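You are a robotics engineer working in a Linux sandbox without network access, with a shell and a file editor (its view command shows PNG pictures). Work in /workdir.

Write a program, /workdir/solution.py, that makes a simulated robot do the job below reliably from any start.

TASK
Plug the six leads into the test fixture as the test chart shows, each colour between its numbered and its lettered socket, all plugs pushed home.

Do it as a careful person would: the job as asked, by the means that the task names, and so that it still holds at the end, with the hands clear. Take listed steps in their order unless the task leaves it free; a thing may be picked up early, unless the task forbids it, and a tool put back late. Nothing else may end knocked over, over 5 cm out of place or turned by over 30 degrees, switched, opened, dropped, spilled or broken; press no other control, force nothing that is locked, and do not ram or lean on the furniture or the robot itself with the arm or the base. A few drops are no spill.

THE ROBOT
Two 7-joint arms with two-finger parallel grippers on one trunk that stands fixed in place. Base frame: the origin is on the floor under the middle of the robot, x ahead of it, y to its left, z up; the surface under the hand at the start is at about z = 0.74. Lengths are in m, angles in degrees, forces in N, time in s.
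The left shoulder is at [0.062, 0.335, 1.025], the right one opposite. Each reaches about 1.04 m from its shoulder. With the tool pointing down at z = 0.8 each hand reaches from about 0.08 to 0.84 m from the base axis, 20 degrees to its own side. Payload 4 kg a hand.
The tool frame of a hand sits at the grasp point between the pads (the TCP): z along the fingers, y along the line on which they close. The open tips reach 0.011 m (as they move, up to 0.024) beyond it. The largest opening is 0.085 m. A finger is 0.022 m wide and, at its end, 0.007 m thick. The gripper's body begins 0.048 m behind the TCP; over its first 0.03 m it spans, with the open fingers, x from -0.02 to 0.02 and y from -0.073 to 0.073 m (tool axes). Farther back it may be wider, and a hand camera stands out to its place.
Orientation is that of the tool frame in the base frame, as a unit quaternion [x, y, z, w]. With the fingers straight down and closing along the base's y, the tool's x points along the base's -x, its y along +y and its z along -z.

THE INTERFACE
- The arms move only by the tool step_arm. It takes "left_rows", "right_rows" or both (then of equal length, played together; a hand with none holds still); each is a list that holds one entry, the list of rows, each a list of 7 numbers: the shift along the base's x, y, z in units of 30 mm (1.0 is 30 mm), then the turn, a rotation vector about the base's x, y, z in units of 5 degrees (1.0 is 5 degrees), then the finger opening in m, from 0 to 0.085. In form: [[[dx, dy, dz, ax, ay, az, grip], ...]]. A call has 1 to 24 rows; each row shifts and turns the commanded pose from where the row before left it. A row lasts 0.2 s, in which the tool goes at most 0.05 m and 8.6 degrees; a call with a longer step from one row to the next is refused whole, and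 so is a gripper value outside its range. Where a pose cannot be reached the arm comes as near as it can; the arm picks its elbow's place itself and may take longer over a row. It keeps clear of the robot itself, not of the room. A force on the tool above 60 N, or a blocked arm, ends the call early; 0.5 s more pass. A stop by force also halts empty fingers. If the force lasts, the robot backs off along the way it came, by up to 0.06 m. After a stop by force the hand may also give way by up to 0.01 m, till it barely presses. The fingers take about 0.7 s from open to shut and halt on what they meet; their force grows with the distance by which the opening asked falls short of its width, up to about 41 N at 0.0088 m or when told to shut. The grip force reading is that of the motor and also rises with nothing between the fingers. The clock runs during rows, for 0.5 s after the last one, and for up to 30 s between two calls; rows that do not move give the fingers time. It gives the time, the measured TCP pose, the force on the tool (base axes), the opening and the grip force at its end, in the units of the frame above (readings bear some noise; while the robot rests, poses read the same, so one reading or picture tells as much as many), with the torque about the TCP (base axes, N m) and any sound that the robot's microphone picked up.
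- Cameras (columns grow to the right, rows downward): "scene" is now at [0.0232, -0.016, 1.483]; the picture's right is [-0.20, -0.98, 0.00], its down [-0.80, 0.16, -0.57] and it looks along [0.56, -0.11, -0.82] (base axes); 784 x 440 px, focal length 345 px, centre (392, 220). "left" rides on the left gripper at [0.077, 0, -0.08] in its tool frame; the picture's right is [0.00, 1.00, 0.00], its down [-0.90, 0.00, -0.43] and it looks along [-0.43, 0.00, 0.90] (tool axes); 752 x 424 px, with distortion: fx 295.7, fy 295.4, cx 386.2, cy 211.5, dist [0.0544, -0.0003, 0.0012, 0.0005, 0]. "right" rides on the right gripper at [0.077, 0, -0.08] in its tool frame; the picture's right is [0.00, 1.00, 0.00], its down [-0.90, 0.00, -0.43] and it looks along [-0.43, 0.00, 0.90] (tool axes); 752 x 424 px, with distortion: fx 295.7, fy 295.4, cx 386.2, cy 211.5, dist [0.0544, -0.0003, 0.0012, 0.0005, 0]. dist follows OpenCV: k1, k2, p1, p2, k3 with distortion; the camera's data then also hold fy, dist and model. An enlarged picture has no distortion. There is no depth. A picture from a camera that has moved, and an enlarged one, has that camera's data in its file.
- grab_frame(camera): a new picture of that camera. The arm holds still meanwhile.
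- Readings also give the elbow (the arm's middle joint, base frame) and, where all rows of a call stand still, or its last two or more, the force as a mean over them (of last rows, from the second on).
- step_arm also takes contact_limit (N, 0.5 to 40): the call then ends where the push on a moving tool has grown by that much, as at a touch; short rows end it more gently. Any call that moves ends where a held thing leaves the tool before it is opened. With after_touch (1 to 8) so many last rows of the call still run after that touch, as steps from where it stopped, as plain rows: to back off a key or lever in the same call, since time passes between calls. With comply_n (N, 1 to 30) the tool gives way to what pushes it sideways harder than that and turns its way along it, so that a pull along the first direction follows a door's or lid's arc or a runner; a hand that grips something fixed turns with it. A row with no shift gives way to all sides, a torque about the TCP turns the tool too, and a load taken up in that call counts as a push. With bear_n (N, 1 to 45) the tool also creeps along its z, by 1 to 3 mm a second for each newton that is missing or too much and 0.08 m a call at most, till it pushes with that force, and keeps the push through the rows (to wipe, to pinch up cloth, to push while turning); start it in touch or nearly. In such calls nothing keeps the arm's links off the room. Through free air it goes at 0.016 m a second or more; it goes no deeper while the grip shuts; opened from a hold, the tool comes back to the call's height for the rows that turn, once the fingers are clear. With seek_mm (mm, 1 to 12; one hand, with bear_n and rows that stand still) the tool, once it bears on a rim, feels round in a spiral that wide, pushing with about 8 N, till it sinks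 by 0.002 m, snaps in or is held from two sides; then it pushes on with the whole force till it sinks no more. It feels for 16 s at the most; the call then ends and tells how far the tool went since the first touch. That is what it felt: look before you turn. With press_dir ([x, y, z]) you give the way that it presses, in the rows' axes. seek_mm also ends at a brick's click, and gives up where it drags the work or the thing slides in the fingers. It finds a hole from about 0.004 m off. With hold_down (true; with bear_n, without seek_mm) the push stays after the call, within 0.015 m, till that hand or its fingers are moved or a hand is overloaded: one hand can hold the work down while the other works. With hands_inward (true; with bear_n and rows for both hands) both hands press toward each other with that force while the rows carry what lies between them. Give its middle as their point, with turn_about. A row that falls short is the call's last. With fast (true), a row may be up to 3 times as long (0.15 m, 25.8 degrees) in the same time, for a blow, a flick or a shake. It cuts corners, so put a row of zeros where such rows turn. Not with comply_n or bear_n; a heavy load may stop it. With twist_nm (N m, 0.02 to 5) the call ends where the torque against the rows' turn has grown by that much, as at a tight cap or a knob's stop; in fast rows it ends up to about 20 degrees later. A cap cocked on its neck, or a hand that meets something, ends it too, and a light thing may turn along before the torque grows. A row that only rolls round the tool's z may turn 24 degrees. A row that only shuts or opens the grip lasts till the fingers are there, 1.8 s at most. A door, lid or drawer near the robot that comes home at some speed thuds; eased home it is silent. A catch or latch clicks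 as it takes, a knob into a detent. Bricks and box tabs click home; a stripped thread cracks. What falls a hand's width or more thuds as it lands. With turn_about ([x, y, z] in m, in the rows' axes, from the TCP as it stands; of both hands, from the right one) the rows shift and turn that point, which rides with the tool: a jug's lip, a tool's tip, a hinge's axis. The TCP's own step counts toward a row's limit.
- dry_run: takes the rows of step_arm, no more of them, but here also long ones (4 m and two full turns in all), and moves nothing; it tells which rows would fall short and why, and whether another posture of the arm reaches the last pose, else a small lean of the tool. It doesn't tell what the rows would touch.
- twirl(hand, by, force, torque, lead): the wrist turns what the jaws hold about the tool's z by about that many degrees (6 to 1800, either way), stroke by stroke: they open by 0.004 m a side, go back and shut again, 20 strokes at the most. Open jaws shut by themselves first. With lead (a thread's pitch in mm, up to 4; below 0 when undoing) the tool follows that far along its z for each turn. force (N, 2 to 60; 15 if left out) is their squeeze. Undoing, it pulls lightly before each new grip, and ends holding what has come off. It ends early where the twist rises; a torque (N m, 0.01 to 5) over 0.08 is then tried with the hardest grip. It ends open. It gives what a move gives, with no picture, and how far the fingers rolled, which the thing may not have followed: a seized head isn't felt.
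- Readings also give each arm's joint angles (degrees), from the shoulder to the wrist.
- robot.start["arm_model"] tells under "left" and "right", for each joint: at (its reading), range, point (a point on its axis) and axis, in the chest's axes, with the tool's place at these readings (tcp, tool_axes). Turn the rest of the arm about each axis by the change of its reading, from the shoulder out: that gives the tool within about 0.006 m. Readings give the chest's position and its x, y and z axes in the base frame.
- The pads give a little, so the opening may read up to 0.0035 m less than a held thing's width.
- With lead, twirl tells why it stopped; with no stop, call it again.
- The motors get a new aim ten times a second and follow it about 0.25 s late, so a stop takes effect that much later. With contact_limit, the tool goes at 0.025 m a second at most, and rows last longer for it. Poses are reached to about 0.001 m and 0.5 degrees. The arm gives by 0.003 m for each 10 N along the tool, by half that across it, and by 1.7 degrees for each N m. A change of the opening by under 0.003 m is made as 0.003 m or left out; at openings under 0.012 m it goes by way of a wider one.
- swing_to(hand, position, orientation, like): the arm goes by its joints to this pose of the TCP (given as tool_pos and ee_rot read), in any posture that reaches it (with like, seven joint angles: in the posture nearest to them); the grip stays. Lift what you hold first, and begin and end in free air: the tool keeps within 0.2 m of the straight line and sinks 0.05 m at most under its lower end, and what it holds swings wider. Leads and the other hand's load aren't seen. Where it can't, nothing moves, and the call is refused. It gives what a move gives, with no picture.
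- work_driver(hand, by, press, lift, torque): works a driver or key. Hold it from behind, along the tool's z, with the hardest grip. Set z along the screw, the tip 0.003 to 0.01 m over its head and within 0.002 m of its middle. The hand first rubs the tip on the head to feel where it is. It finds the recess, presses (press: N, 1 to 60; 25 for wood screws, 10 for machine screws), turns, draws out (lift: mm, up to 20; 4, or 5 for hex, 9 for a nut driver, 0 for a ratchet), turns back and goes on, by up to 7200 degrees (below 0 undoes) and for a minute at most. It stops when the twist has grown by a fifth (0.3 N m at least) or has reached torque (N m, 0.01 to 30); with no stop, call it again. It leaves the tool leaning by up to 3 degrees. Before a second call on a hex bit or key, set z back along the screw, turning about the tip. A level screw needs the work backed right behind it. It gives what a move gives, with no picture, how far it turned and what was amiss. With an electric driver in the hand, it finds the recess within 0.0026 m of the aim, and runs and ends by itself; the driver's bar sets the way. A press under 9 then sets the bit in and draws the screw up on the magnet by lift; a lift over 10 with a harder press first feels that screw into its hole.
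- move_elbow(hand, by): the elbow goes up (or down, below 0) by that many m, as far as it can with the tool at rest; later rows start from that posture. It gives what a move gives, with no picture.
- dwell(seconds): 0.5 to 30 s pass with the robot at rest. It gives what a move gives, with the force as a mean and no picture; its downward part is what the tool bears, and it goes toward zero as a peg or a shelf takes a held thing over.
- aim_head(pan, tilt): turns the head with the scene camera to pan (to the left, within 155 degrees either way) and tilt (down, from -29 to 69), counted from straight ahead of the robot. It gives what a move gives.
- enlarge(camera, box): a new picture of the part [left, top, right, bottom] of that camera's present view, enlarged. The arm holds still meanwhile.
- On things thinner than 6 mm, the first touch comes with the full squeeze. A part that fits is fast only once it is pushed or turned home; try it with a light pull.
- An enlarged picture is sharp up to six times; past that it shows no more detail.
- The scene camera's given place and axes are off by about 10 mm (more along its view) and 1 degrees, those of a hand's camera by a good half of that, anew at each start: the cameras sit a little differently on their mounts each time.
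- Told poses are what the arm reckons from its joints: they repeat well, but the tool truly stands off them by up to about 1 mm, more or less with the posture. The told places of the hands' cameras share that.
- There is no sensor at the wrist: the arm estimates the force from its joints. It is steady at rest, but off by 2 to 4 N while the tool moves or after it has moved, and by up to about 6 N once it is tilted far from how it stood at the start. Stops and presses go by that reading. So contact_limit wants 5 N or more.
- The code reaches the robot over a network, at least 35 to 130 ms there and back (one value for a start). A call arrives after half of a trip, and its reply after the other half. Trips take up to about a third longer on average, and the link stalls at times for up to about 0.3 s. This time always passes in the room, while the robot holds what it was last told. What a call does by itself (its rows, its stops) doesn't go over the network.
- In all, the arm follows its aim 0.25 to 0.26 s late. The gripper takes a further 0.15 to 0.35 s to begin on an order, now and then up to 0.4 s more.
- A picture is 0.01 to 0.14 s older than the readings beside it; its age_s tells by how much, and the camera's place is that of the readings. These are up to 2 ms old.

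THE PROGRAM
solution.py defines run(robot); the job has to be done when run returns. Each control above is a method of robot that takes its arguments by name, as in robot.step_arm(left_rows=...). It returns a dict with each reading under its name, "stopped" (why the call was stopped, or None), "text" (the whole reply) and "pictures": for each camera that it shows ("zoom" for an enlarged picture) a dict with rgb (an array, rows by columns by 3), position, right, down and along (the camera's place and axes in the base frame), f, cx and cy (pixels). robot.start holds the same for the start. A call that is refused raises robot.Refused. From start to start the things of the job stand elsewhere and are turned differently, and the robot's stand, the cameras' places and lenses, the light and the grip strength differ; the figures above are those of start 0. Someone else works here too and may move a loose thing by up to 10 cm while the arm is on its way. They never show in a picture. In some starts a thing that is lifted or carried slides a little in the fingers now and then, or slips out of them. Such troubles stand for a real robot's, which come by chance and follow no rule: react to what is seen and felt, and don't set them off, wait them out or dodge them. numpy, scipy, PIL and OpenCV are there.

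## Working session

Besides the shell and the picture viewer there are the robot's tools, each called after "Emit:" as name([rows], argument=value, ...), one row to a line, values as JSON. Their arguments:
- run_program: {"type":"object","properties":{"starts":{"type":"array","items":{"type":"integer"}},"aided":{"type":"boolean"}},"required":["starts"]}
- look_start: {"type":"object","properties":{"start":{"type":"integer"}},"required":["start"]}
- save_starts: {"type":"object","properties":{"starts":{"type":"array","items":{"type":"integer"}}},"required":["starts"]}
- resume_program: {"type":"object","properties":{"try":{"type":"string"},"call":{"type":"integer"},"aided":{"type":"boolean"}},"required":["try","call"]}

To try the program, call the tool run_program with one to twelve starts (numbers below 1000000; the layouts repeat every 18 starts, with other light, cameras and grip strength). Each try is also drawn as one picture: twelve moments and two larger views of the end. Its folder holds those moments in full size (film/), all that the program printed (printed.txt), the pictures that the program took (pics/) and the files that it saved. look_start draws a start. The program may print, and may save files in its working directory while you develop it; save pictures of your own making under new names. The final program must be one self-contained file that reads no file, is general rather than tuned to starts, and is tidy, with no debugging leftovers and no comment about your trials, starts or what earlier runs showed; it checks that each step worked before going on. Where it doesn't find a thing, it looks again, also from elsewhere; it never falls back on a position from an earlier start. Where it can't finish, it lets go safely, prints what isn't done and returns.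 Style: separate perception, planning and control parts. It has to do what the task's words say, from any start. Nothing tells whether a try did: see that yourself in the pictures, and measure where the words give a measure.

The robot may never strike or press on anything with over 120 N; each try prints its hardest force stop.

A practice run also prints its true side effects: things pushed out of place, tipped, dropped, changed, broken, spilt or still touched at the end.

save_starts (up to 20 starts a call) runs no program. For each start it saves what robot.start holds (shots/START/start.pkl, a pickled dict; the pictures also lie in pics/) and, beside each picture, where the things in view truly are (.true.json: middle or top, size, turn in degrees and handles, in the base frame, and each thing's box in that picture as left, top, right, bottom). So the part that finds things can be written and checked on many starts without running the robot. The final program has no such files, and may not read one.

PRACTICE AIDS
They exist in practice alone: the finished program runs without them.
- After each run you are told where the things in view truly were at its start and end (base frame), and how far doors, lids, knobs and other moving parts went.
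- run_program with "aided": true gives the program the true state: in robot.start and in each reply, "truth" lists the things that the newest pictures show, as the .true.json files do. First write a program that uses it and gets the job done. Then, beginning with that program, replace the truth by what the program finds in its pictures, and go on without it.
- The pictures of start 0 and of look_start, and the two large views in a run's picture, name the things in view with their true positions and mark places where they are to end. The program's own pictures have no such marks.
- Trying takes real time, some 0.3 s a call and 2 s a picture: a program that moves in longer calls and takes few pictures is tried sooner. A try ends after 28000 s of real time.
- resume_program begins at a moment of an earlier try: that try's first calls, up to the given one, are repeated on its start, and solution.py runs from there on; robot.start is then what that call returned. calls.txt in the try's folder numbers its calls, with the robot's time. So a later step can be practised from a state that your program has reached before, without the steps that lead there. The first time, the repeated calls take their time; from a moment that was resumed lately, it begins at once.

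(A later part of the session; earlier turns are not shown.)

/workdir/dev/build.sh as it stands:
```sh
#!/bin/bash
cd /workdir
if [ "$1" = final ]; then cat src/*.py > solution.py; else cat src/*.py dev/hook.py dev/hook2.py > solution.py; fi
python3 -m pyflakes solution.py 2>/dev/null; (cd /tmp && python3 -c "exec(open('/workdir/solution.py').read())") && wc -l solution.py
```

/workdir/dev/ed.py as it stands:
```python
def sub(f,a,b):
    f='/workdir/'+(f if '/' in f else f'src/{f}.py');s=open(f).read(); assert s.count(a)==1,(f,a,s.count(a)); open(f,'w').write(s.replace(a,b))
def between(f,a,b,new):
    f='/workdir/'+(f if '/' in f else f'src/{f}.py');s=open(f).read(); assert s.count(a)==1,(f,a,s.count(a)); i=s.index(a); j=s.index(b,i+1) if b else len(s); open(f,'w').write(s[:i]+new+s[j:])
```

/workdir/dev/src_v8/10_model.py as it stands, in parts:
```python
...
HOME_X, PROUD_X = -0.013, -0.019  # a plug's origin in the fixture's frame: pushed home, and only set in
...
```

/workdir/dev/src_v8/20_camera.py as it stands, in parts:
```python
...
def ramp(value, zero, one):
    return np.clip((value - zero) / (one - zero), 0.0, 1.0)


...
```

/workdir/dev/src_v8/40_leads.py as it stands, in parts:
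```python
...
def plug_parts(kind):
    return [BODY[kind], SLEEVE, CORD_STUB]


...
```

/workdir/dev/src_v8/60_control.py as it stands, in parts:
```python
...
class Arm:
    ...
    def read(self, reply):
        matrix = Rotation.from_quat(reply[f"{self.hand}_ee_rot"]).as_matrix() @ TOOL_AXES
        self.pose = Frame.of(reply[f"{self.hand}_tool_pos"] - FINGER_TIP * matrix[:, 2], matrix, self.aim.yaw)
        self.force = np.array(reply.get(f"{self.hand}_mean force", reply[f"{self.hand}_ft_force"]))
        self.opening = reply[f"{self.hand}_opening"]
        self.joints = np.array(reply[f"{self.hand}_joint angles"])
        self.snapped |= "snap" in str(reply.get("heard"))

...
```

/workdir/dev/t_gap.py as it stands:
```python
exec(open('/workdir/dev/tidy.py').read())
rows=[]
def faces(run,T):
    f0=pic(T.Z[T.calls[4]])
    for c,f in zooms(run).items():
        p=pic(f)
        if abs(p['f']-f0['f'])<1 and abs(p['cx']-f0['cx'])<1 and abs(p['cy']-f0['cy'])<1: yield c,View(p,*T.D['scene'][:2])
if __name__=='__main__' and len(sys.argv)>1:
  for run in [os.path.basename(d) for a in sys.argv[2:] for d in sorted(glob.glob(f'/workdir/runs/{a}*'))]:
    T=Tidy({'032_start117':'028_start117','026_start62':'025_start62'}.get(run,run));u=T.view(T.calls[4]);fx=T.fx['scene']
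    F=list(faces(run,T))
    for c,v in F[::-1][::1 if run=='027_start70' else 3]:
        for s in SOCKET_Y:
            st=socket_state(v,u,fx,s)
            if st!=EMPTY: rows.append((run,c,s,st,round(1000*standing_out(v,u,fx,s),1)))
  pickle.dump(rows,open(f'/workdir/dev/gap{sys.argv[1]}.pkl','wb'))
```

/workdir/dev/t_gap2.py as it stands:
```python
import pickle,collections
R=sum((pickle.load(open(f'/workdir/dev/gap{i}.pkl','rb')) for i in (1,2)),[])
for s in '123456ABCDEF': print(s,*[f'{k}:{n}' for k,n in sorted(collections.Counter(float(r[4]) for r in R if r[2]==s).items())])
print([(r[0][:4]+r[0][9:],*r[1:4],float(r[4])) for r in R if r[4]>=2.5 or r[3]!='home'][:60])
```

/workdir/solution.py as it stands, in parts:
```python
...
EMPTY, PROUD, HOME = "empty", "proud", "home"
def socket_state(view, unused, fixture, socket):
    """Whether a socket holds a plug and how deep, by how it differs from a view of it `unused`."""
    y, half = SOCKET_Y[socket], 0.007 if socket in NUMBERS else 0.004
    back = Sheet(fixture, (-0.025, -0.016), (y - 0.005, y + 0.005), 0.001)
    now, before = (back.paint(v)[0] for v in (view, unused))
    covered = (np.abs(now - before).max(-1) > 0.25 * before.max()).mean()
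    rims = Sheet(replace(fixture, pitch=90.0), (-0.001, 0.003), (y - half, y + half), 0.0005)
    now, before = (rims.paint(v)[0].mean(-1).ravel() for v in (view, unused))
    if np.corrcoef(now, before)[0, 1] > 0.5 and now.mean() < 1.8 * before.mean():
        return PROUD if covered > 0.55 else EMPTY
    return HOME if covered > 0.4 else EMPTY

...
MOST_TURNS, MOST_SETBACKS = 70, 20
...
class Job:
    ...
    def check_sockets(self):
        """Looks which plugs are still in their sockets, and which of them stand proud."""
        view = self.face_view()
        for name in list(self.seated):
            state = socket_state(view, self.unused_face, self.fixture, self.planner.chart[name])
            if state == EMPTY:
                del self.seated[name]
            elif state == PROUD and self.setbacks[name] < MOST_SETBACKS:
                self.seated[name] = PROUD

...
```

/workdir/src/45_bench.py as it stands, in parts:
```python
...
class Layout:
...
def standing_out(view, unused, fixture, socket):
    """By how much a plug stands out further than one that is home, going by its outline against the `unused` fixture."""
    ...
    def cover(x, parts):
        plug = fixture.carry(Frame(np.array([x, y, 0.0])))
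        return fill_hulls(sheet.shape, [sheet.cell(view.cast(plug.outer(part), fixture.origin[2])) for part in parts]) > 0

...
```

View /workdir/dev/a.png

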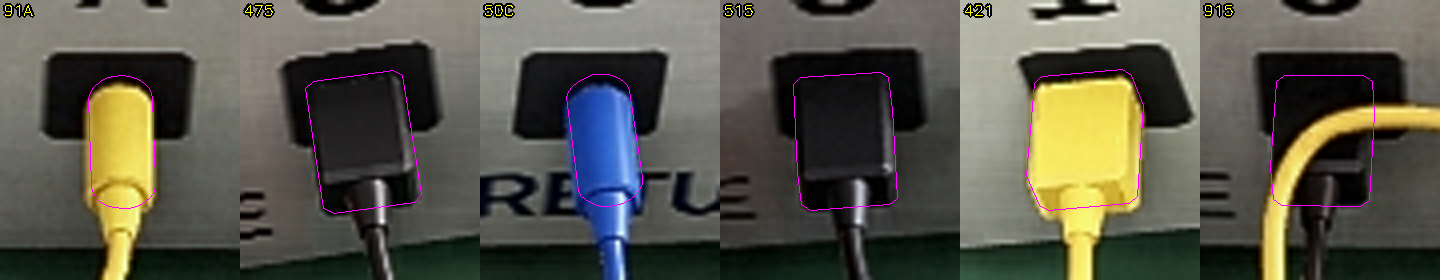

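```bash
cd /workdir; python3 - <<'E'
exec(open('/workdir/dev/ed.py').read())
between('45_bench','    unlike_panel, unlike_plug =','def socket_state','''    unlike_panel, unlike_plug, contrast = (ramp(np.abs(one - other).max(-1), 0.0, 0.4 * before.max())
                                           for one, other in ((now, before), (now, colour), (before, colour)))
    evidence = (unlike_panel - unlike_plug) * (contrast > 0.6)
    return max(np.arange(-0.002, 0.01, 0.0005), key=lambda out: evidence[cover(HOME_X - out, plug_parts(kind))].sum())


''')
E
(python3 dev/t_gap.py 1 032 026 028 025 & python3 dev/t_gap.py 2 027 021; wait); sed -i "s/if r\[4\]>=2.5 or r\[3\]!='home'\]/if r[4]>=2.5 and r[3]=='home' and r[0][:3]!='028']/" dev/t_gap2.py; python3 dev/t_gap2.py
```

```text
1 0.0:6 0.5:112 1.0:74 1.5:27 2.0:6 2.5:1
2 0.0:1 0.5:33 1.0:33 1.5:11 2.0:7 9.0:4 9.5:3
3 0.0:14 0.5:187 1.0:45 1.5:37 2.0:5
4 0.0:2 0.5:52 1.0:36 1.5:15 2.0:5 9.5:3
5 0.0:11 0.5:102 1.0:62 1.5:4 2.0:1 3.0:1 3.5:1 9.5:5
6 0.0:11 0.5:186 1.0:70 1.5:8 2.0:1 9.5:6
A 0.0:29 0.5:127 1.0:74 1.5:53 2.0:11 3.0:2
B -0.5:1 0.0:58 0.5:66 1.0:60 1.5:8 7.0:1 9.5:1
C 0.0:6 0.5:32 1.0:50 1.5:19 2.0:6 3.5:1 5.0:3 5.5:1
D 0.0:21 0.5:133 1.0:63 1.5:44 2.0:15
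E 0.0:7 0.5:53 1.0:22 1.5:12 2.0:1 4.5:1 5.0:3
F -1.5:2 -0.5:20 0.0:14 0.5:70 1.0:50 1.5:98 2.0:8 2.5:6 7.5:2 8.0:3 9.0:1 9.5:3
[('032_117', 1479, 'C', 'home', 5.0), ('032_117', 1479, 'E', 'home', 4.5), ('032_117', 1386, 'C', 'home', 5.0), ('032_117', 1386, 'E', 'home', 5.0), ('032_117', 1296, 'C', 'home', 5.5), ('032_117', 1296, 'E', 'home', 5.0), ('032_117', 1224, 'C', 'home', 5.0), ('032_117', 1224, 'E', 'home', 5.0), ('025_79', 628, 'F', 'home', 2.5), ('025_79', 495, 'F', 'home', 2.5), ('027_71', 626, 'F', 'home', 2.5), ('027_71', 520, 'F', 'home', 2.5), ('027_71', 406, 'F', 'home', 2.5), ('027_71', 291, 'F', 'home', 2.5), ('027_91', 783, 'A', 'home', 3.0), ('027_91', 708, 'A', 'home', 3.0), ('021_42', 466, '1', 'home', 2.5), ('021_47', 658, '5', 'home', 3.5), ('021_47', 550, '5', 'home', 3.0), ('021_50', 672, 'C', 'home', 3.5)]
```

```bash
cd /workdir; python3 - <<'E'
exec(open('/workdir/dev/ed.py').read())
sub('45_bench','''    return HOME if covered > 0.4 else EMPTY''','''    if covered <= 0.4:
        return EMPTY
    return PROUD if standing_out(view, unused, fixture, socket) > 0.0037 else HOME''')
sub('70_job','elif state == PROUD and self.setbacks[name] < MOST_SETBACKS:','elif state == PROUD and self.setbacks[name] < MOST_SETBACKS / 2:')
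E
dev/build.sh; rm -rf dev/src_v9; cp -r src dev/src_v9
```

```text
2337 solution.py
```

Emit:
run_program(starts=[120,123,127,135,138,141,145,153,136,134,122,124])

```text
start 120: the program ran to its end; ended at 1230 s after 672 calls; force stops 0; side effects: none; picture: runs/033_start120/film.png
truly, at the start (base frame, m): red test lead middle [0.479, 0.257, 0.744]; red two-pin plug middle [0.594, 0.363, 0.746], turned -61.0 degrees; red barrel plug middle [0.622, 0.312, 0.746], turned -61.0 degrees; white test lead middle [0.459, 0.238, 0.744]; white two-pin plug middle [0.611, 0.234, 0.747], turned -107.0 degrees; white barrel plug middle [0.604, 0.175, 0.746], turned -103.0 degrees; orange test lead middle [0.442, -0.017, 0.743]; orange two-pin plug middle [0.578, 0.058, 0.746], turned -72.0 degrees; orange barrel plug middle [0.596, 0.001, 0.746], turned -72.0 degrees; yellow test lead middle [0.454, -0.116, 0.743]; yellow two-pin plug middle [0.594, -0.05, 0.746], turned -74.0 degrees; yellow barrel plug middle [0.608, -0.108, 0.746], turned -77.0 degrees; black test lead middle [0.42, -0.162, 0.744]; black two-pin plug middle [0.576, -0.149, 0.747], turned -92.0 degrees; black barrel plug middle [0.567, -0.204, 0.746], turned -100.0 degrees; blue test lead middle [0.409, -0.242, 0.743]
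truly, at the end (base frame, m): red test lead middle [0.542, -0.054, 0.767]; red two-pin plug middle [0.664, 0.12, 0.79], turned -90.0 degrees; red barrel plug middle [0.663, -0.23, 0.79], turned -90.0 degrees; white test lead middle [0.531, 0.052, 0.758]; white two-pin plug middle [0.664, 0.165, 0.79], turned -90.0 degrees; white barrel plug middle [0.663, -0.095, 0.79], turned -90.0 degrees; orange test lead middle [0.53, -0.047, 0.76]; orange two-pin plug middle [0.664, 0.03, 0.79], turned -90.0 degrees; orange barrel plug middle [0.662, -0.185, 0.79], turned -92.0 degrees; yellow test lead middle [0.537, 0.086, 0.76]; yellow two-pin plug middle [0.664, 0.254, 0.79], turned -89.0 degrees; yellow barrel plug middle [0.662, -0.05, 0.79], turned -91.0 degrees; black test lead middle [0.578, -0.093, 0.772]; black two-pin plug middle [0.664, 0.075, 0.79], turned 90.0 degrees; black barrel plug middle [0.663, -0.275, 0.79], turned -91.0 degrees; blue test lead middle [0.565, 0.01, 0.771]
All twelve plugs are home.

start 123: the program ran to its end; ended at 1175 s after 688 calls; force stops 0; side effects: none; picture: runs/033_start123/film.png
truly, at the start (base frame, m): red test lead middle [0.395, 0.33, 0.743]; red two-pin plug middle [0.54, 0.273, 0.746], turned -122.0 degrees; red barrel plug middle [0.507, 0.223, 0.746], turned -122.0 degrees; white test lead middle [0.424, 0.153, 0.743]; white two-pin plug middle [0.58, 0.157, 0.746], turned -100.0 degrees; white barrel plug middle [0.569, 0.098, 0.746], turned -100.0 degrees; orange test lead middle [0.419, 0.028, 0.743]; orange two-pin plug middle [0.571, 0.056, 0.746], turned -91.0 degrees; orange barrel plug middle [0.57, -0.004, 0.746], turned -91.0 degrees; yellow test lead middle [0.424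, -0.156, 0.744]; yellow two-pin plug middle [0.566, -0.092, 0.746], turned -75.0 degrees; yellow barrel plug middle [0.578, -0.149, 0.746], turned -76.0 degrees; black test lead middle [0.386, -0.181, 0.744]; black two-pin plug middle [0.545, -0.209, 0.747], turned -107.0 degrees; black barrel plug middle [0.512, -0.26, 0.746], turned -106.0 degrees; blue test lead middle [0.427, -0.304, 0.743]
truly, at the end (base frame, m): red test lead middle [0.492, -0.103, 0.767]; red two-pin plug middle [0.614, 0.07, 0.79], turned -90.0 degrees; red barrel plug middle [0.612, -0.28, 0.79], turned -90.0 degrees; white test lead middle [0.478, -0.018, 0.76]; white two-pin plug middle [0.614, 0.115, 0.79], turned -90.0 degrees; white barrel plug middle [0.613, -0.145, 0.79], turned -90.0 degrees; orange test lead middle [0.502, -0.08, 0.763]; orange two-pin plug middle [0.613, -0.02, 0.79], turned -90.0 degrees; orange barrel plug middle [0.613, -0.235, 0.79], turned -89.0 degrees; yellow test lead middle [0.493, 0.023, 0.763]; yellow two-pin plug middle [0.614, 0.205, 0.79], turned -89.0 degrees; yellow barrel plug middle [0.613, -0.1, 0.79], turned -90.0 degrees; black test lead middle [0.492, -0.148, 0.764]; black two-pin plug middle [0.614, 0.025, 0.79], turned -90.0 degrees; black barrel plug middle [0.612, -0.325, 0.79], turned -92.0 degrees; blue test lead middle [0.492, -0.018, 0.767]
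All twelve plugs are home.

start 127: the program ran to its end; ended at 1125 s after 642 calls; force stops 0; side effects: none; picture: runs/033_start127/film.png
truly, at the start (base frame, m): red test lead middle [0.412, 0.348, 0.743]; red two-pin plug middle [0.565, 0.318, 0.746], turned -112.0 degrees; red barrel plug middle [0.541, 0.263, 0.746], turned -112.0 degrees; white test lead middle [0.396, 0.157, 0.743]; white two-pin plug middle [0.547, 0.196, 0.746], turned -86.0 degrees; white barrel plug middle [0.549, 0.136, 0.746], turned -86.0 degrees; orange test lead middle [0.426, 0.012, 0.743]; orange two-pin plug middle [0.576, 0.053, 0.746], turned -86.0 degrees; orange barrel plug middle [0.58, -0.007, 0.746], turned -86.0 degrees; yellow test lead middle [0.432, -0.102, 0.743]; yellow two-pin plug middle [0.576, -0.046, 0.746], turned -80.0 degrees; yellow barrel plug middle [0.587, -0.105, 0.746], turned -82.0 degrees; black test lead middle [0.417, -0.164, 0.743]; black two-pin plug middle [0.571, -0.174, 0.746], turned -100.0 degrees; black barrel plug middle [0.557, -0.233, 0.746], turned -109.0 degrees; blue test lead middle [0.454, -0.249, 0.744]
truly, at the end (base frame, m): red test lead middle [0.543, -0.054, 0.765]; red two-pin plug middle [0.664, 0.12, 0.79], turned -90.0 degrees; red barrel plug middle [0.662, -0.23, 0.79], turned -90.0 degrees; white test lead middle [0.535, 0.056, 0.761]; white two-pin plug middle [0.664, 0.165, 0.79], turned -90.0 degrees; white barrel plug middle [0.662, -0.095, 0.79], turned -92.0 degrees; orange test lead middle [0.524, -0.075, 0.758]; orange two-pin plug middle [0.664, 0.03, 0.79], turned -90.0 degrees; orange barrel plug middle [0.663, -0.185, 0.79], turned -91.0 degrees; yellow test lead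 middle [0.539, 0.095, 0.758]; yellow two-pin plug middle [0.664, 0.255, 0.79], turned -90.0 degrees; yellow barrel plug middle [0.663, -0.05, 0.79], turned -90.0 degrees; black test lead middle [0.545, -0.098, 0.76]; black two-pin plug middle [0.664, 0.075, 0.79], turned -90.0 degrees; black barrel plug middle [0.663, -0.275, 0.79], turned -90.0 degrees; blue test lead middle [0.543, 0.034, 0.766]
All twelve plugs are home.

start 135: the program ran to its end; ended at 1713 s after 925 calls; force stops 0; side effects: none; picture: runs/033_start135/film.png
truly, at the start (base frame, m): red test lead middle [0.424, 0.472, 0.743]; red two-pin plug middle [0.576, 0.439, 0.746], turned -113.0 degrees; red barrel plug middle [0.551, 0.384, 0.746], turned -113.0 degrees; white test lead middle [0.418, 0.209, 0.743]; white two-pin plug middle [0.551, 0.289, 0.746], turned -70.0 degrees; white barrel plug middle [0.571, 0.233, 0.746], turned -70.0 degrees; orange test lead middle [0.4, 0.101, 0.743]; orange two-pin plug middle [0.532, 0.183, 0.746], turned -69.0 degrees; orange barrel plug middle [0.552, 0.126, 0.746], turned -69.0 degrees; yellow test lead middle [0.412, -0.05, 0.744]; yellow two-pin plug middle [0.53, 0.046, 0.746], turned -68.0 degrees; yellow barrel plug middle [0.564, -0.004, 0.746], turned -61.0 degrees; black test lead middle [0.368, -0.034, 0.745]; black two-pin plug middle [0.522, -0.081, 0.747], turned -109.0 degrees; black barrel plug middle [0.485, -0.124, 0.747], turned -124.0 degrees; blue test lead middle [0.393, -0.171, 0.743]
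truly, at the end (base frame, m): red test lead middle [0.495, 0.053, 0.769]; red two-pin plug middle [0.614, 0.22, 0.79], turned -90.0 degrees; red barrel plug middle [0.613, -0.13, 0.79], turned -90.0 degrees; white test lead middle [0.496, 0.165, 0.76]; white two-pin plug middle [0.614, 0.265, 0.79], turned -90.0 degrees; white barrel plug middle [0.612, 0.005, 0.79], turned -92.0 degrees; orange test lead middle [0.535, 0.074, 0.803]; orange two-pin plug middle [0.614, 0.13, 0.79], turned -90.0 degrees; orange barrel plug middle [0.613, -0.085, 0.79], turned -91.0 degrees; yellow test lead middle [0.533, 0.179, 0.776]; yellow two-pin plug middle [0.614, 0.354, 0.79], turned -87.0 degrees; yellow barrel plug middle [0.613, 0.05, 0.789], turned -90.0 degrees; black test lead middle [0.536, 0.041, 0.785]; black two-pin plug middle [0.614, 0.175, 0.79], turned -90.0 degrees; black barrel plug middle [0.612, -0.174, 0.79], turned -94.0 degrees; blue test lead middle [0.538, 0.132, 0.797]
All twelve plugs are home.

start 138: the program ran to its end; ended at 1355 s after 766 calls; force stops 0; side effects: none; picture: runs/033_start138/film.png
truly, at the start (base frame, m): red test lead middle [0.479, 0.257, 0.744]; red two-pin plug middle [0.594, 0.363, 0.746], turned -61.0 degrees; red barrel plug middle [0.622, 0.312, 0.746], turned -61.0 degrees; white test lead middle [0.459, 0.238, 0.744]; white two-pin plug middle [0.611, 0.234, 0.747], turned -107.0 degrees; white barrel plug middle [0.604, 0.175, 0.746], turned -103.0 degrees; orange test lead middle [0.442, -0.017, 0.743]; orange two-pin plug middle [0.578, 0.058, 0.746], turned -72.0 degrees; orange barrel plug middle [0.596, 0.001, 0.746], turned -72.0 degrees; yellow test lead middle [0.454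, -0.116, 0.743]; yellow two-pin plug middle [0.594, -0.05, 0.746], turned -74.0 degrees; yellow barrel plug middle [0.608, -0.108, 0.746], turned -77.0 degrees; black test lead middle [0.42, -0.162, 0.744]; black two-pin plug middle [0.576, -0.149, 0.747], turned -92.0 degrees; black barrel plug middle [0.567, -0.204, 0.746], turned -100.0 degrees; blue test lead middle [0.409, -0.242, 0.743]
truly, at the end (base frame, m): red test lead middle [0.544, -0.05, 0.766]; red two-pin plug middle [0.664, 0.12, 0.79], turned -90.0 degrees; red barrel plug middle [0.663, -0.23, 0.79], turned -91.0 degrees; white test lead middle [0.531, 0.052, 0.758]; white two-pin plug middle [0.664, 0.165, 0.79], turned -91.0 degrees; white barrel plug middle [0.663, -0.095, 0.79], turned -90.0 degrees; orange test lead middle [0.528, -0.061, 0.758]; orange two-pin plug middle [0.664, 0.03, 0.79], turned -89.0 degrees; orange barrel plug middle [0.663, -0.185, 0.79], turned -91.0 degrees; yellow test lead middle [0.537, 0.084, 0.76]; yellow two-pin plug middle [0.663, 0.254, 0.79], turned -89.0 degrees; yellow barrel plug middle [0.663, -0.05, 0.79], turned -90.0 degrees; black test lead middle [0.561, -0.091, 0.768]; black two-pin plug middle [0.664, 0.075, 0.79], turned -90.0 degrees; black barrel plug middle [0.663, -0.275, 0.79], turned -91.0 degrees; blue test lead middle [0.563, 0.007, 0.772]
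All twelve plugs are home.

start 141: the program ran to its end; ended at 1047 s after 600 calls; force stops 0; side effects: none; picture: runs/033_start141/film.png
truly, at the start (base frame, m): red test lead middle [0.395, 0.33, 0.743]; red two-pin plug middle [0.54, 0.273, 0.746], turned -122.0 degrees; red barrel plug middle [0.507, 0.223, 0.746], turned -122.0 degrees; white test lead middle [0.424, 0.153, 0.743]; white two-pin plug middle [0.58, 0.157, 0.746], turned -100.0 degrees; white barrel plug middle [0.569, 0.098, 0.746], turned -100.0 degrees; orange test lead middle [0.419, 0.028, 0.743]; orange two-pin plug middle [0.571, 0.056, 0.746], turned -91.0 degrees; orange barrel plug middle [0.57, -0.004, 0.746], turned -91.0 degrees; yellow test lead middle [0.424, -0.156, 0.744]; yellow two-pin plug middle [0.566, -0.092, 0.746], turned -75.0 degrees; yellow barrel plug middle [0.578, -0.149, 0.746], turned -76.0 degrees; black test lead middle [0.386, -0.181, 0.744]; black two-pin plug middle [0.545, -0.209, 0.747], turned -107.0 degrees; black barrel plug middle [0.512, -0.26, 0.746], turned -106.0 degrees; blue test lead middle [0.427, -0.303, 0.743]
truly, at the end (base frame, m): red test lead middle [0.493, -0.103, 0.766]; red two-pin plug middle [0.614, 0.07, 0.79], turned -90.0 degrees; red barrel plug middle [0.613, -0.28, 0.79], turned -90.0 degrees; white test lead middle [0.488, 0.002, 0.759]; white two-pin plug middle [0.614, 0.115, 0.79], turned -90.0 degrees; white barrel plug middle [0.613, -0.145, 0.79], turned -91.0 degrees; orange test lead middle [0.475, -0.117, 0.756]; orange two-pin plug middle [0.614, -0.02, 0.79], turned -90.0 degrees; orange barrel plug middle [0.613, -0.235, 0.789], turned -91.0 degrees; yellow test lead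 middle [0.512, 0.001, 0.765]; yellow two-pin plug middle [0.614, 0.205, 0.79], turned -89.0 degrees; yellow barrel plug middle [0.613, -0.1, 0.79], turned -89.0 degrees; black test lead middle [0.511, -0.132, 0.765]; black two-pin plug middle [0.614, 0.025, 0.79], turned -90.0 degrees; black barrel plug middle [0.613, -0.325, 0.79], turned -90.0 degrees; blue test lead middle [0.493, -0.016, 0.766]
All twelve plugs are home.

start 145: the program ran to its end; ended at 1121 s after 636 calls; force stops 0; side effects: none; picture: runs/033_start145/film.png
truly, at the start (base frame, m): red test lead middle [0.412, 0.348, 0.743]; red two-pin plug middle [0.565, 0.318, 0.746], turned -112.0 degrees; red barrel plug middle [0.541, 0.263, 0.746], turned -112.0 degrees; white test lead middle [0.396, 0.157, 0.743]; white two-pin plug middle [0.547, 0.196, 0.746], turned -86.0 degrees; white barrel plug middle [0.549, 0.136, 0.746], turned -86.0 degrees; orange test lead middle [0.426, 0.012, 0.743]; orange two-pin plug middle [0.576, 0.053, 0.746], turned -86.0 degrees; orange barrel plug middle [0.58, -0.007, 0.746], turned -86.0 degrees; yellow test lead middle [0.432, -0.102, 0.743]; yellow two-pin plug middle [0.576, -0.046, 0.746], turned -80.0 degrees; yellow barrel plug middle [0.587, -0.105, 0.746], turned -82.0 degrees; black test lead middle [0.417, -0.164, 0.743]; black two-pin plug middle [0.571, -0.174, 0.746], turned -100.0 degrees; black barrel plug middle [0.557, -0.233, 0.746], turned -109.0 degrees; blue test lead middle [0.454, -0.249, 0.744]
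truly, at the end (base frame, m): red test lead middle [0.543, -0.053, 0.767]; red two-pin plug middle [0.664, 0.12, 0.79], turned -90.0 degrees; red barrel plug middle [0.663, -0.23, 0.789], turned -90.0 degrees; white test lead middle [0.544, 0.064, 0.76]; white two-pin plug middle [0.664, 0.165, 0.79], turned -90.0 degrees; white barrel plug middle [0.663, -0.095, 0.79], turned -91.0 degrees; orange test lead middle [0.541, -0.053, 0.757]; orange two-pin plug middle [0.664, 0.03, 0.79], turned -90.0 degrees; orange barrel plug middle [0.663, -0.185, 0.79], turned -90.0 degrees; yellow test lead middle [0.537, 0.103, 0.759]; yellow two-pin plug middle [0.664, 0.255, 0.79], turned -90.0 degrees; yellow barrel plug middle [0.663, -0.05, 0.79], turned -90.0 degrees; black test lead middle [0.544, -0.091, 0.761]; black two-pin plug middle [0.664, 0.075, 0.79], turned -90.0 degrees; black barrel plug middle [0.663, -0.275, 0.789], turned -91.0 degrees; blue test lead middle [0.542, 0.034, 0.766]
All twelve plugs are home.

start 153: the program ran to its end; ended at 1381 s after 783 calls; force stops 0; side effects: none; picture: runs/033_start153/film.png
truly, at the start (base frame, m): red test lead middle [0.424, 0.472, 0.743]; red two-pin plug middle [0.576, 0.439, 0.746], turned -113.0 degrees; red barrel plug middle [0.551, 0.384, 0.746], turned -113.0 degrees; white test lead middle [0.418, 0.209, 0.743]; white two-pin plug middle [0.551, 0.289, 0.746], turned -70.0 degrees; white barrel plug middle [0.571, 0.233, 0.746], turned -70.0 degrees; orange test lead middle [0.4, 0.101, 0.743]; orange two-pin plug middle [0.532, 0.183, 0.746], turned -69.0 degrees; orange barrel plug middle [0.552, 0.126, 0.746], turned -69.0 degrees; yellow test lead middle [0.412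, -0.05, 0.744]; yellow two-pin plug middle [0.53, 0.046, 0.746], turned -68.0 degrees; yellow barrel plug middle [0.564, -0.004, 0.746], turned -61.0 degrees; black test lead middle [0.368, -0.034, 0.745]; black two-pin plug middle [0.522, -0.081, 0.747], turned -109.0 degrees; black barrel plug middle [0.485, -0.124, 0.747], turned -124.0 degrees; blue test lead middle [0.393, -0.171, 0.743]
truly, at the end (base frame, m): red test lead middle [0.493, 0.051, 0.767]; red two-pin plug middle [0.614, 0.22, 0.79], turned -90.0 degrees; red barrel plug middle [0.613, -0.13, 0.79], turned -90.0 degrees; white test lead middle [0.492, 0.161, 0.759]; white two-pin plug middle [0.614, 0.265, 0.79], turned -90.0 degrees; white barrel plug middle [0.613, 0.005, 0.79], turned -91.0 degrees; orange test lead middle [0.48, 0.041, 0.758]; orange two-pin plug middle [0.614, 0.13, 0.79], turned -90.0 degrees; orange barrel plug middle [0.613, -0.085, 0.79], turned -90.0 degrees; yellow test lead middle [0.485, 0.195, 0.759]; yellow two-pin plug middle [0.614, 0.355, 0.79], turned -90.0 degrees; yellow barrel plug middle [0.613, 0.05, 0.79], turned -91.0 degrees; black test lead middle [0.509, 0.033, 0.761]; black two-pin plug middle [0.614, 0.175, 0.79], turned -90.0 degrees; black barrel plug middle [0.613, -0.174, 0.79], turned -93.0 degrees; blue test lead middle [0.503, 0.118, 0.772]
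All twelve plugs are home.

start 136: the program ran to its end; ended at 1083 s after 614 calls; force stops 0; side effects: none; picture: runs/033_start136/film.png
truly, at the start (base frame, m): red test lead middle [0.429, 0.326, 0.743]; red two-pin plug middle [0.583, 0.303, 0.746], turned -110.0 degrees; red barrel plug middle [0.562, 0.247, 0.746], turned -110.0 degrees; white test lead middle [0.407, 0.073, 0.743]; white two-pin plug middle [0.557, 0.141, 0.746], turned -76.0 degrees; white barrel plug middle [0.549, 0.087, 0.746], turned -69.0 degrees; orange test lead middle [0.389, 0.033, 0.743]; orange two-pin plug middle [0.543, 0.043, 0.747], turned -94.0 degrees; orange barrel plug middle [0.536, -0.016, 0.746], turned -99.0 degrees; yellow test lead middle [0.432, -0.192, 0.743]; yellow two-pin plug middle [0.538, -0.077, 0.746], turned -53.0 degrees; yellow barrel plug middle [0.57, -0.127, 0.746], turned -56.0 degrees; black test lead middle [0.399, -0.262, 0.744]; black two-pin plug middle [0.552, -0.207, 0.746], turned -76.0 degrees; black barrel plug middle [0.546, -0.264, 0.746], turned -77.0 degrees; blue test lead middle [0.397, -0.381, 0.743]
truly, at the end (base frame, m): red test lead middle [0.492, -0.104, 0.766]; red two-pin plug middle [0.614, 0.07, 0.79], turned -90.0 degrees; red barrel plug middle [0.613, -0.28, 0.789], turned -90.0 degrees; white test lead middle [0.481, -0.015, 0.76]; white two-pin plug middle [0.613, 0.115, 0.79], turned -89.0 degrees; white barrel plug middle [0.612, -0.145, 0.79], turned -91.0 degrees; orange test lead middle [0.494, -0.111, 0.76]; orange two-pin plug middle [0.614, -0.02, 0.79], turned -90.0 degrees; orange barrel plug middle [0.613, -0.235, 0.79], turned -91.0 degrees; yellow test lead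 middle [0.49, 0.032, 0.758]; yellow two-pin plug middle [0.614, 0.205, 0.79], turned -90.0 degrees; yellow barrel plug middle [0.612, -0.1, 0.789], turned -89.0 degrees; black test lead middle [0.494, -0.151, 0.763]; black two-pin plug middle [0.614, 0.025, 0.79], turned -90.0 degrees; black barrel plug middle [0.613, -0.325, 0.79], turned -90.0 degrees; blue test lead middle [0.494, -0.017, 0.765]
All twelve plugs are home.

start 134: the program ran to its end; ended at 1806 s after 988 calls; force stops 0; side effects: none; picture: runs/033_start134/film.png
truly, at the start (base frame, m): red test lead middle [0.416, 0.25, 0.743]; red two-pin plug middle [0.571, 0.246, 0.746], turned -102.0 degrees; red barrel plug middle [0.557, 0.188, 0.746], turned -102.0 degrees; white test lead middle [0.388, 0.133, 0.743]; white two-pin plug middle [0.543, 0.13, 0.746], turned -102.0 degrees; white barrel plug middle [0.53, 0.072, 0.746], turned -102.0 degrees; orange test lead middle [0.392, -0.093, 0.745]; orange two-pin plug middle [0.525, -0.004, 0.746], turned -67.0 degrees; orange barrel plug middle [0.535, -0.055, 0.746], turned -69.0 degrees; yellow test lead middle [0.377, -0.109, 0.743]; yellow two-pin plug middle [0.535, -0.13, 0.746], turned -105.0 degrees; yellow barrel plug middle [0.507, -0.184, 0.746], turned -102.0 degrees; black test lead middle [0.431, -0.28, 0.743]; black two-pin plug middle [0.578, -0.229, 0.746], turned -82.0 degrees; black barrel plug middle [0.586, -0.289, 0.746], turned -82.0 degrees; blue test lead middle [0.399, -0.45, 0.743]
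truly, at the end (base frame, m): red test lead middle [0.493, -0.154, 0.768]; red two-pin plug middle [0.614, 0.02, 0.79], turned -90.0 degrees; red barrel plug middle [0.613, -0.33, 0.79], turned -91.0 degrees; white test lead middle [0.486, -0.046, 0.759]; white two-pin plug middle [0.614, 0.065, 0.79], turned -90.0 degrees; white barrel plug middle [0.613, -0.195, 0.79], turned -90.0 degrees; orange test lead middle [0.484, -0.148, 0.762]; orange two-pin plug middle [0.614, -0.07, 0.79], turned -90.0 degrees; orange barrel plug middle [0.613, -0.285, 0.79], turned -91.0 degrees; yellow test lead middle [0.492, -0.166, 0.749]; yellow two-pin plug middle [0.573, -0.102, 0.746], turned -44.0 degrees; yellow barrel plug middle [0.613, -0.15, 0.789], turned -90.0 degrees; black test lead middle [0.503, -0.214, 0.763]; black two-pin plug middle [0.614, -0.025, 0.79], turned -90.0 degrees; black barrel plug middle [0.613, -0.375, 0.79], turned -90.0 degrees; blue test lead middle [0.494, -0.081, 0.765]
yellow two-pin plug: the fingers came down on something
yellow two-pin plug: the fingers shut to 0.0 mm
yellow two-pin plug: the fingers shut to 0.0 mm
yellow two-pin plug: the fingers shut to 0.0 mm
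yellow two-pin plug: the fingers came down on something
yellow two-pin plug: the fingers shut to 0.0 mm
yellow two-pin plug: the fingers shut to 0.0 mm
yellow two-pin plug: the fingers shut to 0.0 mm
Not plugged in: yellow two-pin

start 122: the program ran to its end; ended at 1240 s after 686 calls; force stops 0; side effects: none; picture: runs/033_start122/film.png
truly, at the start (base frame, m): red test lead middle [0.363, 0.294, 0.742]; red two-pin plug middle [0.517, 0.317, 0.746], turned -93.0 degrees; red barrel plug middle [0.513, 0.257, 0.746], turned -93.0 degrees; white test lead middle [0.474, 0.207, 0.743]; white two-pin plug middle [0.629, 0.211, 0.746], turned -100.0 degrees; white barrel plug middle [0.618, 0.152, 0.746], turned -100.0 degrees; orange test lead middle [0.476, 0.068, 0.743]; orange two-pin plug middle [0.631, 0.06, 0.746], turned -104.0 degrees; orange barrel plug middle [0.616, 0.002, 0.746], turned -104.0 degrees; yellow test lead middle [0.441, -0.132, 0.743]; yellow two-pin plug middle [0.581, -0.064, 0.746], turned -76.0 degrees; yellow barrel plug middle [0.596, -0.123, 0.746], turned -76.0 degrees; black test lead middle [0.429, -0.236, 0.743]; black two-pin plug middle [0.569, -0.17, 0.746], turned -73.0 degrees; black barrel plug middle [0.582, -0.226, 0.746], turned -84.0 degrees; blue test lead middle [0.457, -0.293, 0.743]
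truly, at the end (base frame, m): red test lead middle [0.543, -0.051, 0.767]; red two-pin plug middle [0.663, 0.12, 0.79], turned -90.0 degrees; red barrel plug middle [0.663, -0.23, 0.79], turned -90.0 degrees; white test lead middle [0.538, 0.056, 0.762]; white two-pin plug middle [0.664, 0.165, 0.79], turned -90.0 degrees; white barrel plug middle [0.663, -0.095, 0.79], turned -90.0 degrees; orange test lead middle [0.54, -0.039, 0.758]; orange two-pin plug middle [0.664, 0.03, 0.79], turned -90.0 degrees; orange barrel plug middle [0.662, -0.185, 0.79], turned -91.0 degrees; yellow test lead middle [0.546, 0.068, 0.764]; yellow two-pin plug middle [0.664, 0.254, 0.79], turned -89.0 degrees; yellow barrel plug middle [0.662, -0.051, 0.79], turned -89.0 degrees; black test lead middle [0.57, -0.076, 0.78]; black two-pin plug middle [0.664, 0.075, 0.79], turned -90.0 degrees; black barrel plug middle [0.663, -0.275, 0.79], turned -92.0 degrees; blue test lead middle [0.564, 0.018, 0.782]
All twelve plugs are home.

start 124: the program ran to its end; ended at 1139 s after 663 calls; force stops 0; side effects: none; picture: runs/033_start124/film.png
truly, at the start (base frame, m): red test lead middle [0.415, 0.403, 0.743]; red two-pin plug middle [0.543, 0.46, 0.746], turned -88.0 degrees; red barrel plug middle [0.579, 0.416, 0.746], turned -80.0 degrees; white test lead middle [0.416, 0.34, 0.743]; white two-pin plug middle [0.569, 0.34, 0.746], turned -99.0 degrees; white barrel plug middle [0.564, 0.29, 0.746], turned -99.0 degrees; orange test lead middle [0.395, 0.193, 0.743]; orange two-pin plug middle [0.549, 0.21, 0.746], turned -95.0 degrees; orange barrel plug middle [0.543, 0.15, 0.746], turned -95.0 degrees; yellow test lead middle [0.402, 0.015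, 0.743]; yellow two-pin plug middle [0.539, 0.057, 0.746], turned -67.0 degrees; yellow barrel plug middle [0.562, 0.001, 0.746], turned -67.0 degrees; black test lead middle [0.305, 0.009, 0.742]; black two-pin plug middle [0.458, 0.033, 0.746], turned -92.0 degrees; black barrel plug middle [0.455, -0.027, 0.746], turned -92.0 degrees; blue test lead middle [0.362, -0.22, 0.743]
truly, at the end (base frame, m): red test lead middle [0.545, 0.025, 0.782]; red two-pin plug middle [0.614, 0.22, 0.79], turned -90.0 degrees; red barrel plug middle [0.613, -0.13, 0.79], turned 91.0 degrees; white test lead middle [0.537, 0.106, 0.774]; white two-pin plug middle [0.614, 0.265, 0.79], turned -89.0 degrees; white barrel plug middle [0.612, 0.005, 0.79], turned -91.0 degrees; orange test lead middle [0.475, 0.037, 0.756]; orange two-pin plug middle [0.614, 0.13, 0.79], turned -90.0 degrees; orange barrel plug middle [0.613, -0.085, 0.79], turned -91.0 degrees; yellow test lead middle [0.487, 0.203, 0.761]; yellow two-pin plug middle [0.614, 0.355, 0.79], turned -90.0 degrees; yellow barrel plug middle [0.613, 0.05, 0.79], turned -90.0 degrees; black test lead middle [0.512, -0.015, 0.768]; black two-pin plug middle [0.614, 0.175, 0.79], turned -90.0 degrees; black barrel plug middle [0.613, -0.175, 0.79], turned -90.0 degrees; blue test lead middle [0.493, 0.132, 0.768]
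All twelve plugs are home.
```

```bash
cd /workdir; ls; ls runs 2>/dev/null | tail -15; wc -l src/*
```

```text
dev
pics
runs
shots
solution.py
src
start0
030_start117
031_start118
032_start117
033_start120
033_start122
033_start123
033_start124
033_start127
033_start134
033_start135
033_start136
033_start138
033_start141
033_start145
033_start153
   165 src/10_model.py
   202 src/20_camera.py
   106 src/30_chart.py
   298 src/40_leads.py
   211 src/45_bench.py
    89 src/50_plan.py
   382 src/55_grasp.py
    85 src/57_order.py
   163 src/60_control.py
   507 src/70_job.py
  2208 total
```

```bash
cd /workdir; python3 dev/turns.py 033 2>&1 | tail -40
```

```text
120: kB yB oB oT wT 5.yT:R yT 7.kT:p-9R 8.kT:r-78H+ 9.wB:e+ 10.bT:AR bB 12.bT:r-36r-50H+ 13.rB:AR rT rB
122: kB oT wT yT yB kT oB 7.wB:e+ 8.bT:AR? 9.bT:Ar-90R bB 11.bT:r-89r90H+ 12.rB:AR rT rB
123: yB oT wT wB 4.yT:ek+ 5.kB:e+ kT 7.oB:eR oB 9.bT:AR 10.bB:-P-P+ bT 12.rB:AR rT rB
124: yB kB oB oT wT 5.yT:e+ kT 7.wB:ek-P+ 8.rB:As 9.rB:AR rT rB 12.bT:AR bB bT
127: yB oB oT kB wB wT 6.yT:R 7.yT:p-10+ 8.kT:eUs kT 10.rB:AR rT rB 13.bT:AR bB bT
134: kB 1.yB:T yB oB oT wB wT 7.yT:es 8.yT:es 9.yT:s 10.yT:!dos 11.rB:AR rT kT 14.bT:AR bB rB bT 18.yT:s~~ 19.yT:s 20.yT:es 21.yT:s 22.yT:!t0m 23.yT:!t0m 24.yT:!t0m 25.yT:G!dos 26.yT:s 27.yT:!t0m 28.yT:es 29.yT:s 30.yT:!t0m 31.yT:!t0m
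135: wT yB 2.kB:ek-P+ oB oT 5.kT:eUs kT 7.yT:R 8.yT:p-17r-46R 9.yT:p-26+ wB 11.bT:As 12.bT:As 13.bT:Aes bB 15.bT:es 16.bT:s~ 17.bT:R 18.bT:r-26R 19.bT:r-46r-40H+ 20.rB:As 21.rB:AR rT rB
136: yB 1.oB:e+ kB oT wB wT 6.yT:s 7.yT:e+ 8.kT:e+ 9.bT:AR bB bT 12.rB:AR rT rB
138: yB kB oB oT 4.wT:k+ 5.yT:R yT 7.kT:eUs 8.kT:s 9.kT:s 10.kT:eUs 11.kT:eR 12.kT:p-35r-35+ 13.wB:e+ 14.rB:AR rT rB 17.bT:AR bB 19.bT:r-65r-66H+
141: yB oB oT wB wT 5.yT:e+ 6.kT:e+ kB 8.bT:AR bB bT 11.rB:AR rT rB
145: wT yB oB oT 4.yT:R yT wB kB 8.kT:e+ 9.bT:AR bB 11.bT:k+ 12.rB:AR rT rB
153: wT yB 2.kB:e+ oB oT 5.yT:R yT 7.kT:eUs 8.kT:s 9.kT:s kT wB bB 13.bT:s 14.bT:R 15.bT:r-58r-55Hk+ 16.rB:As 17.rB:AR rT rB
```

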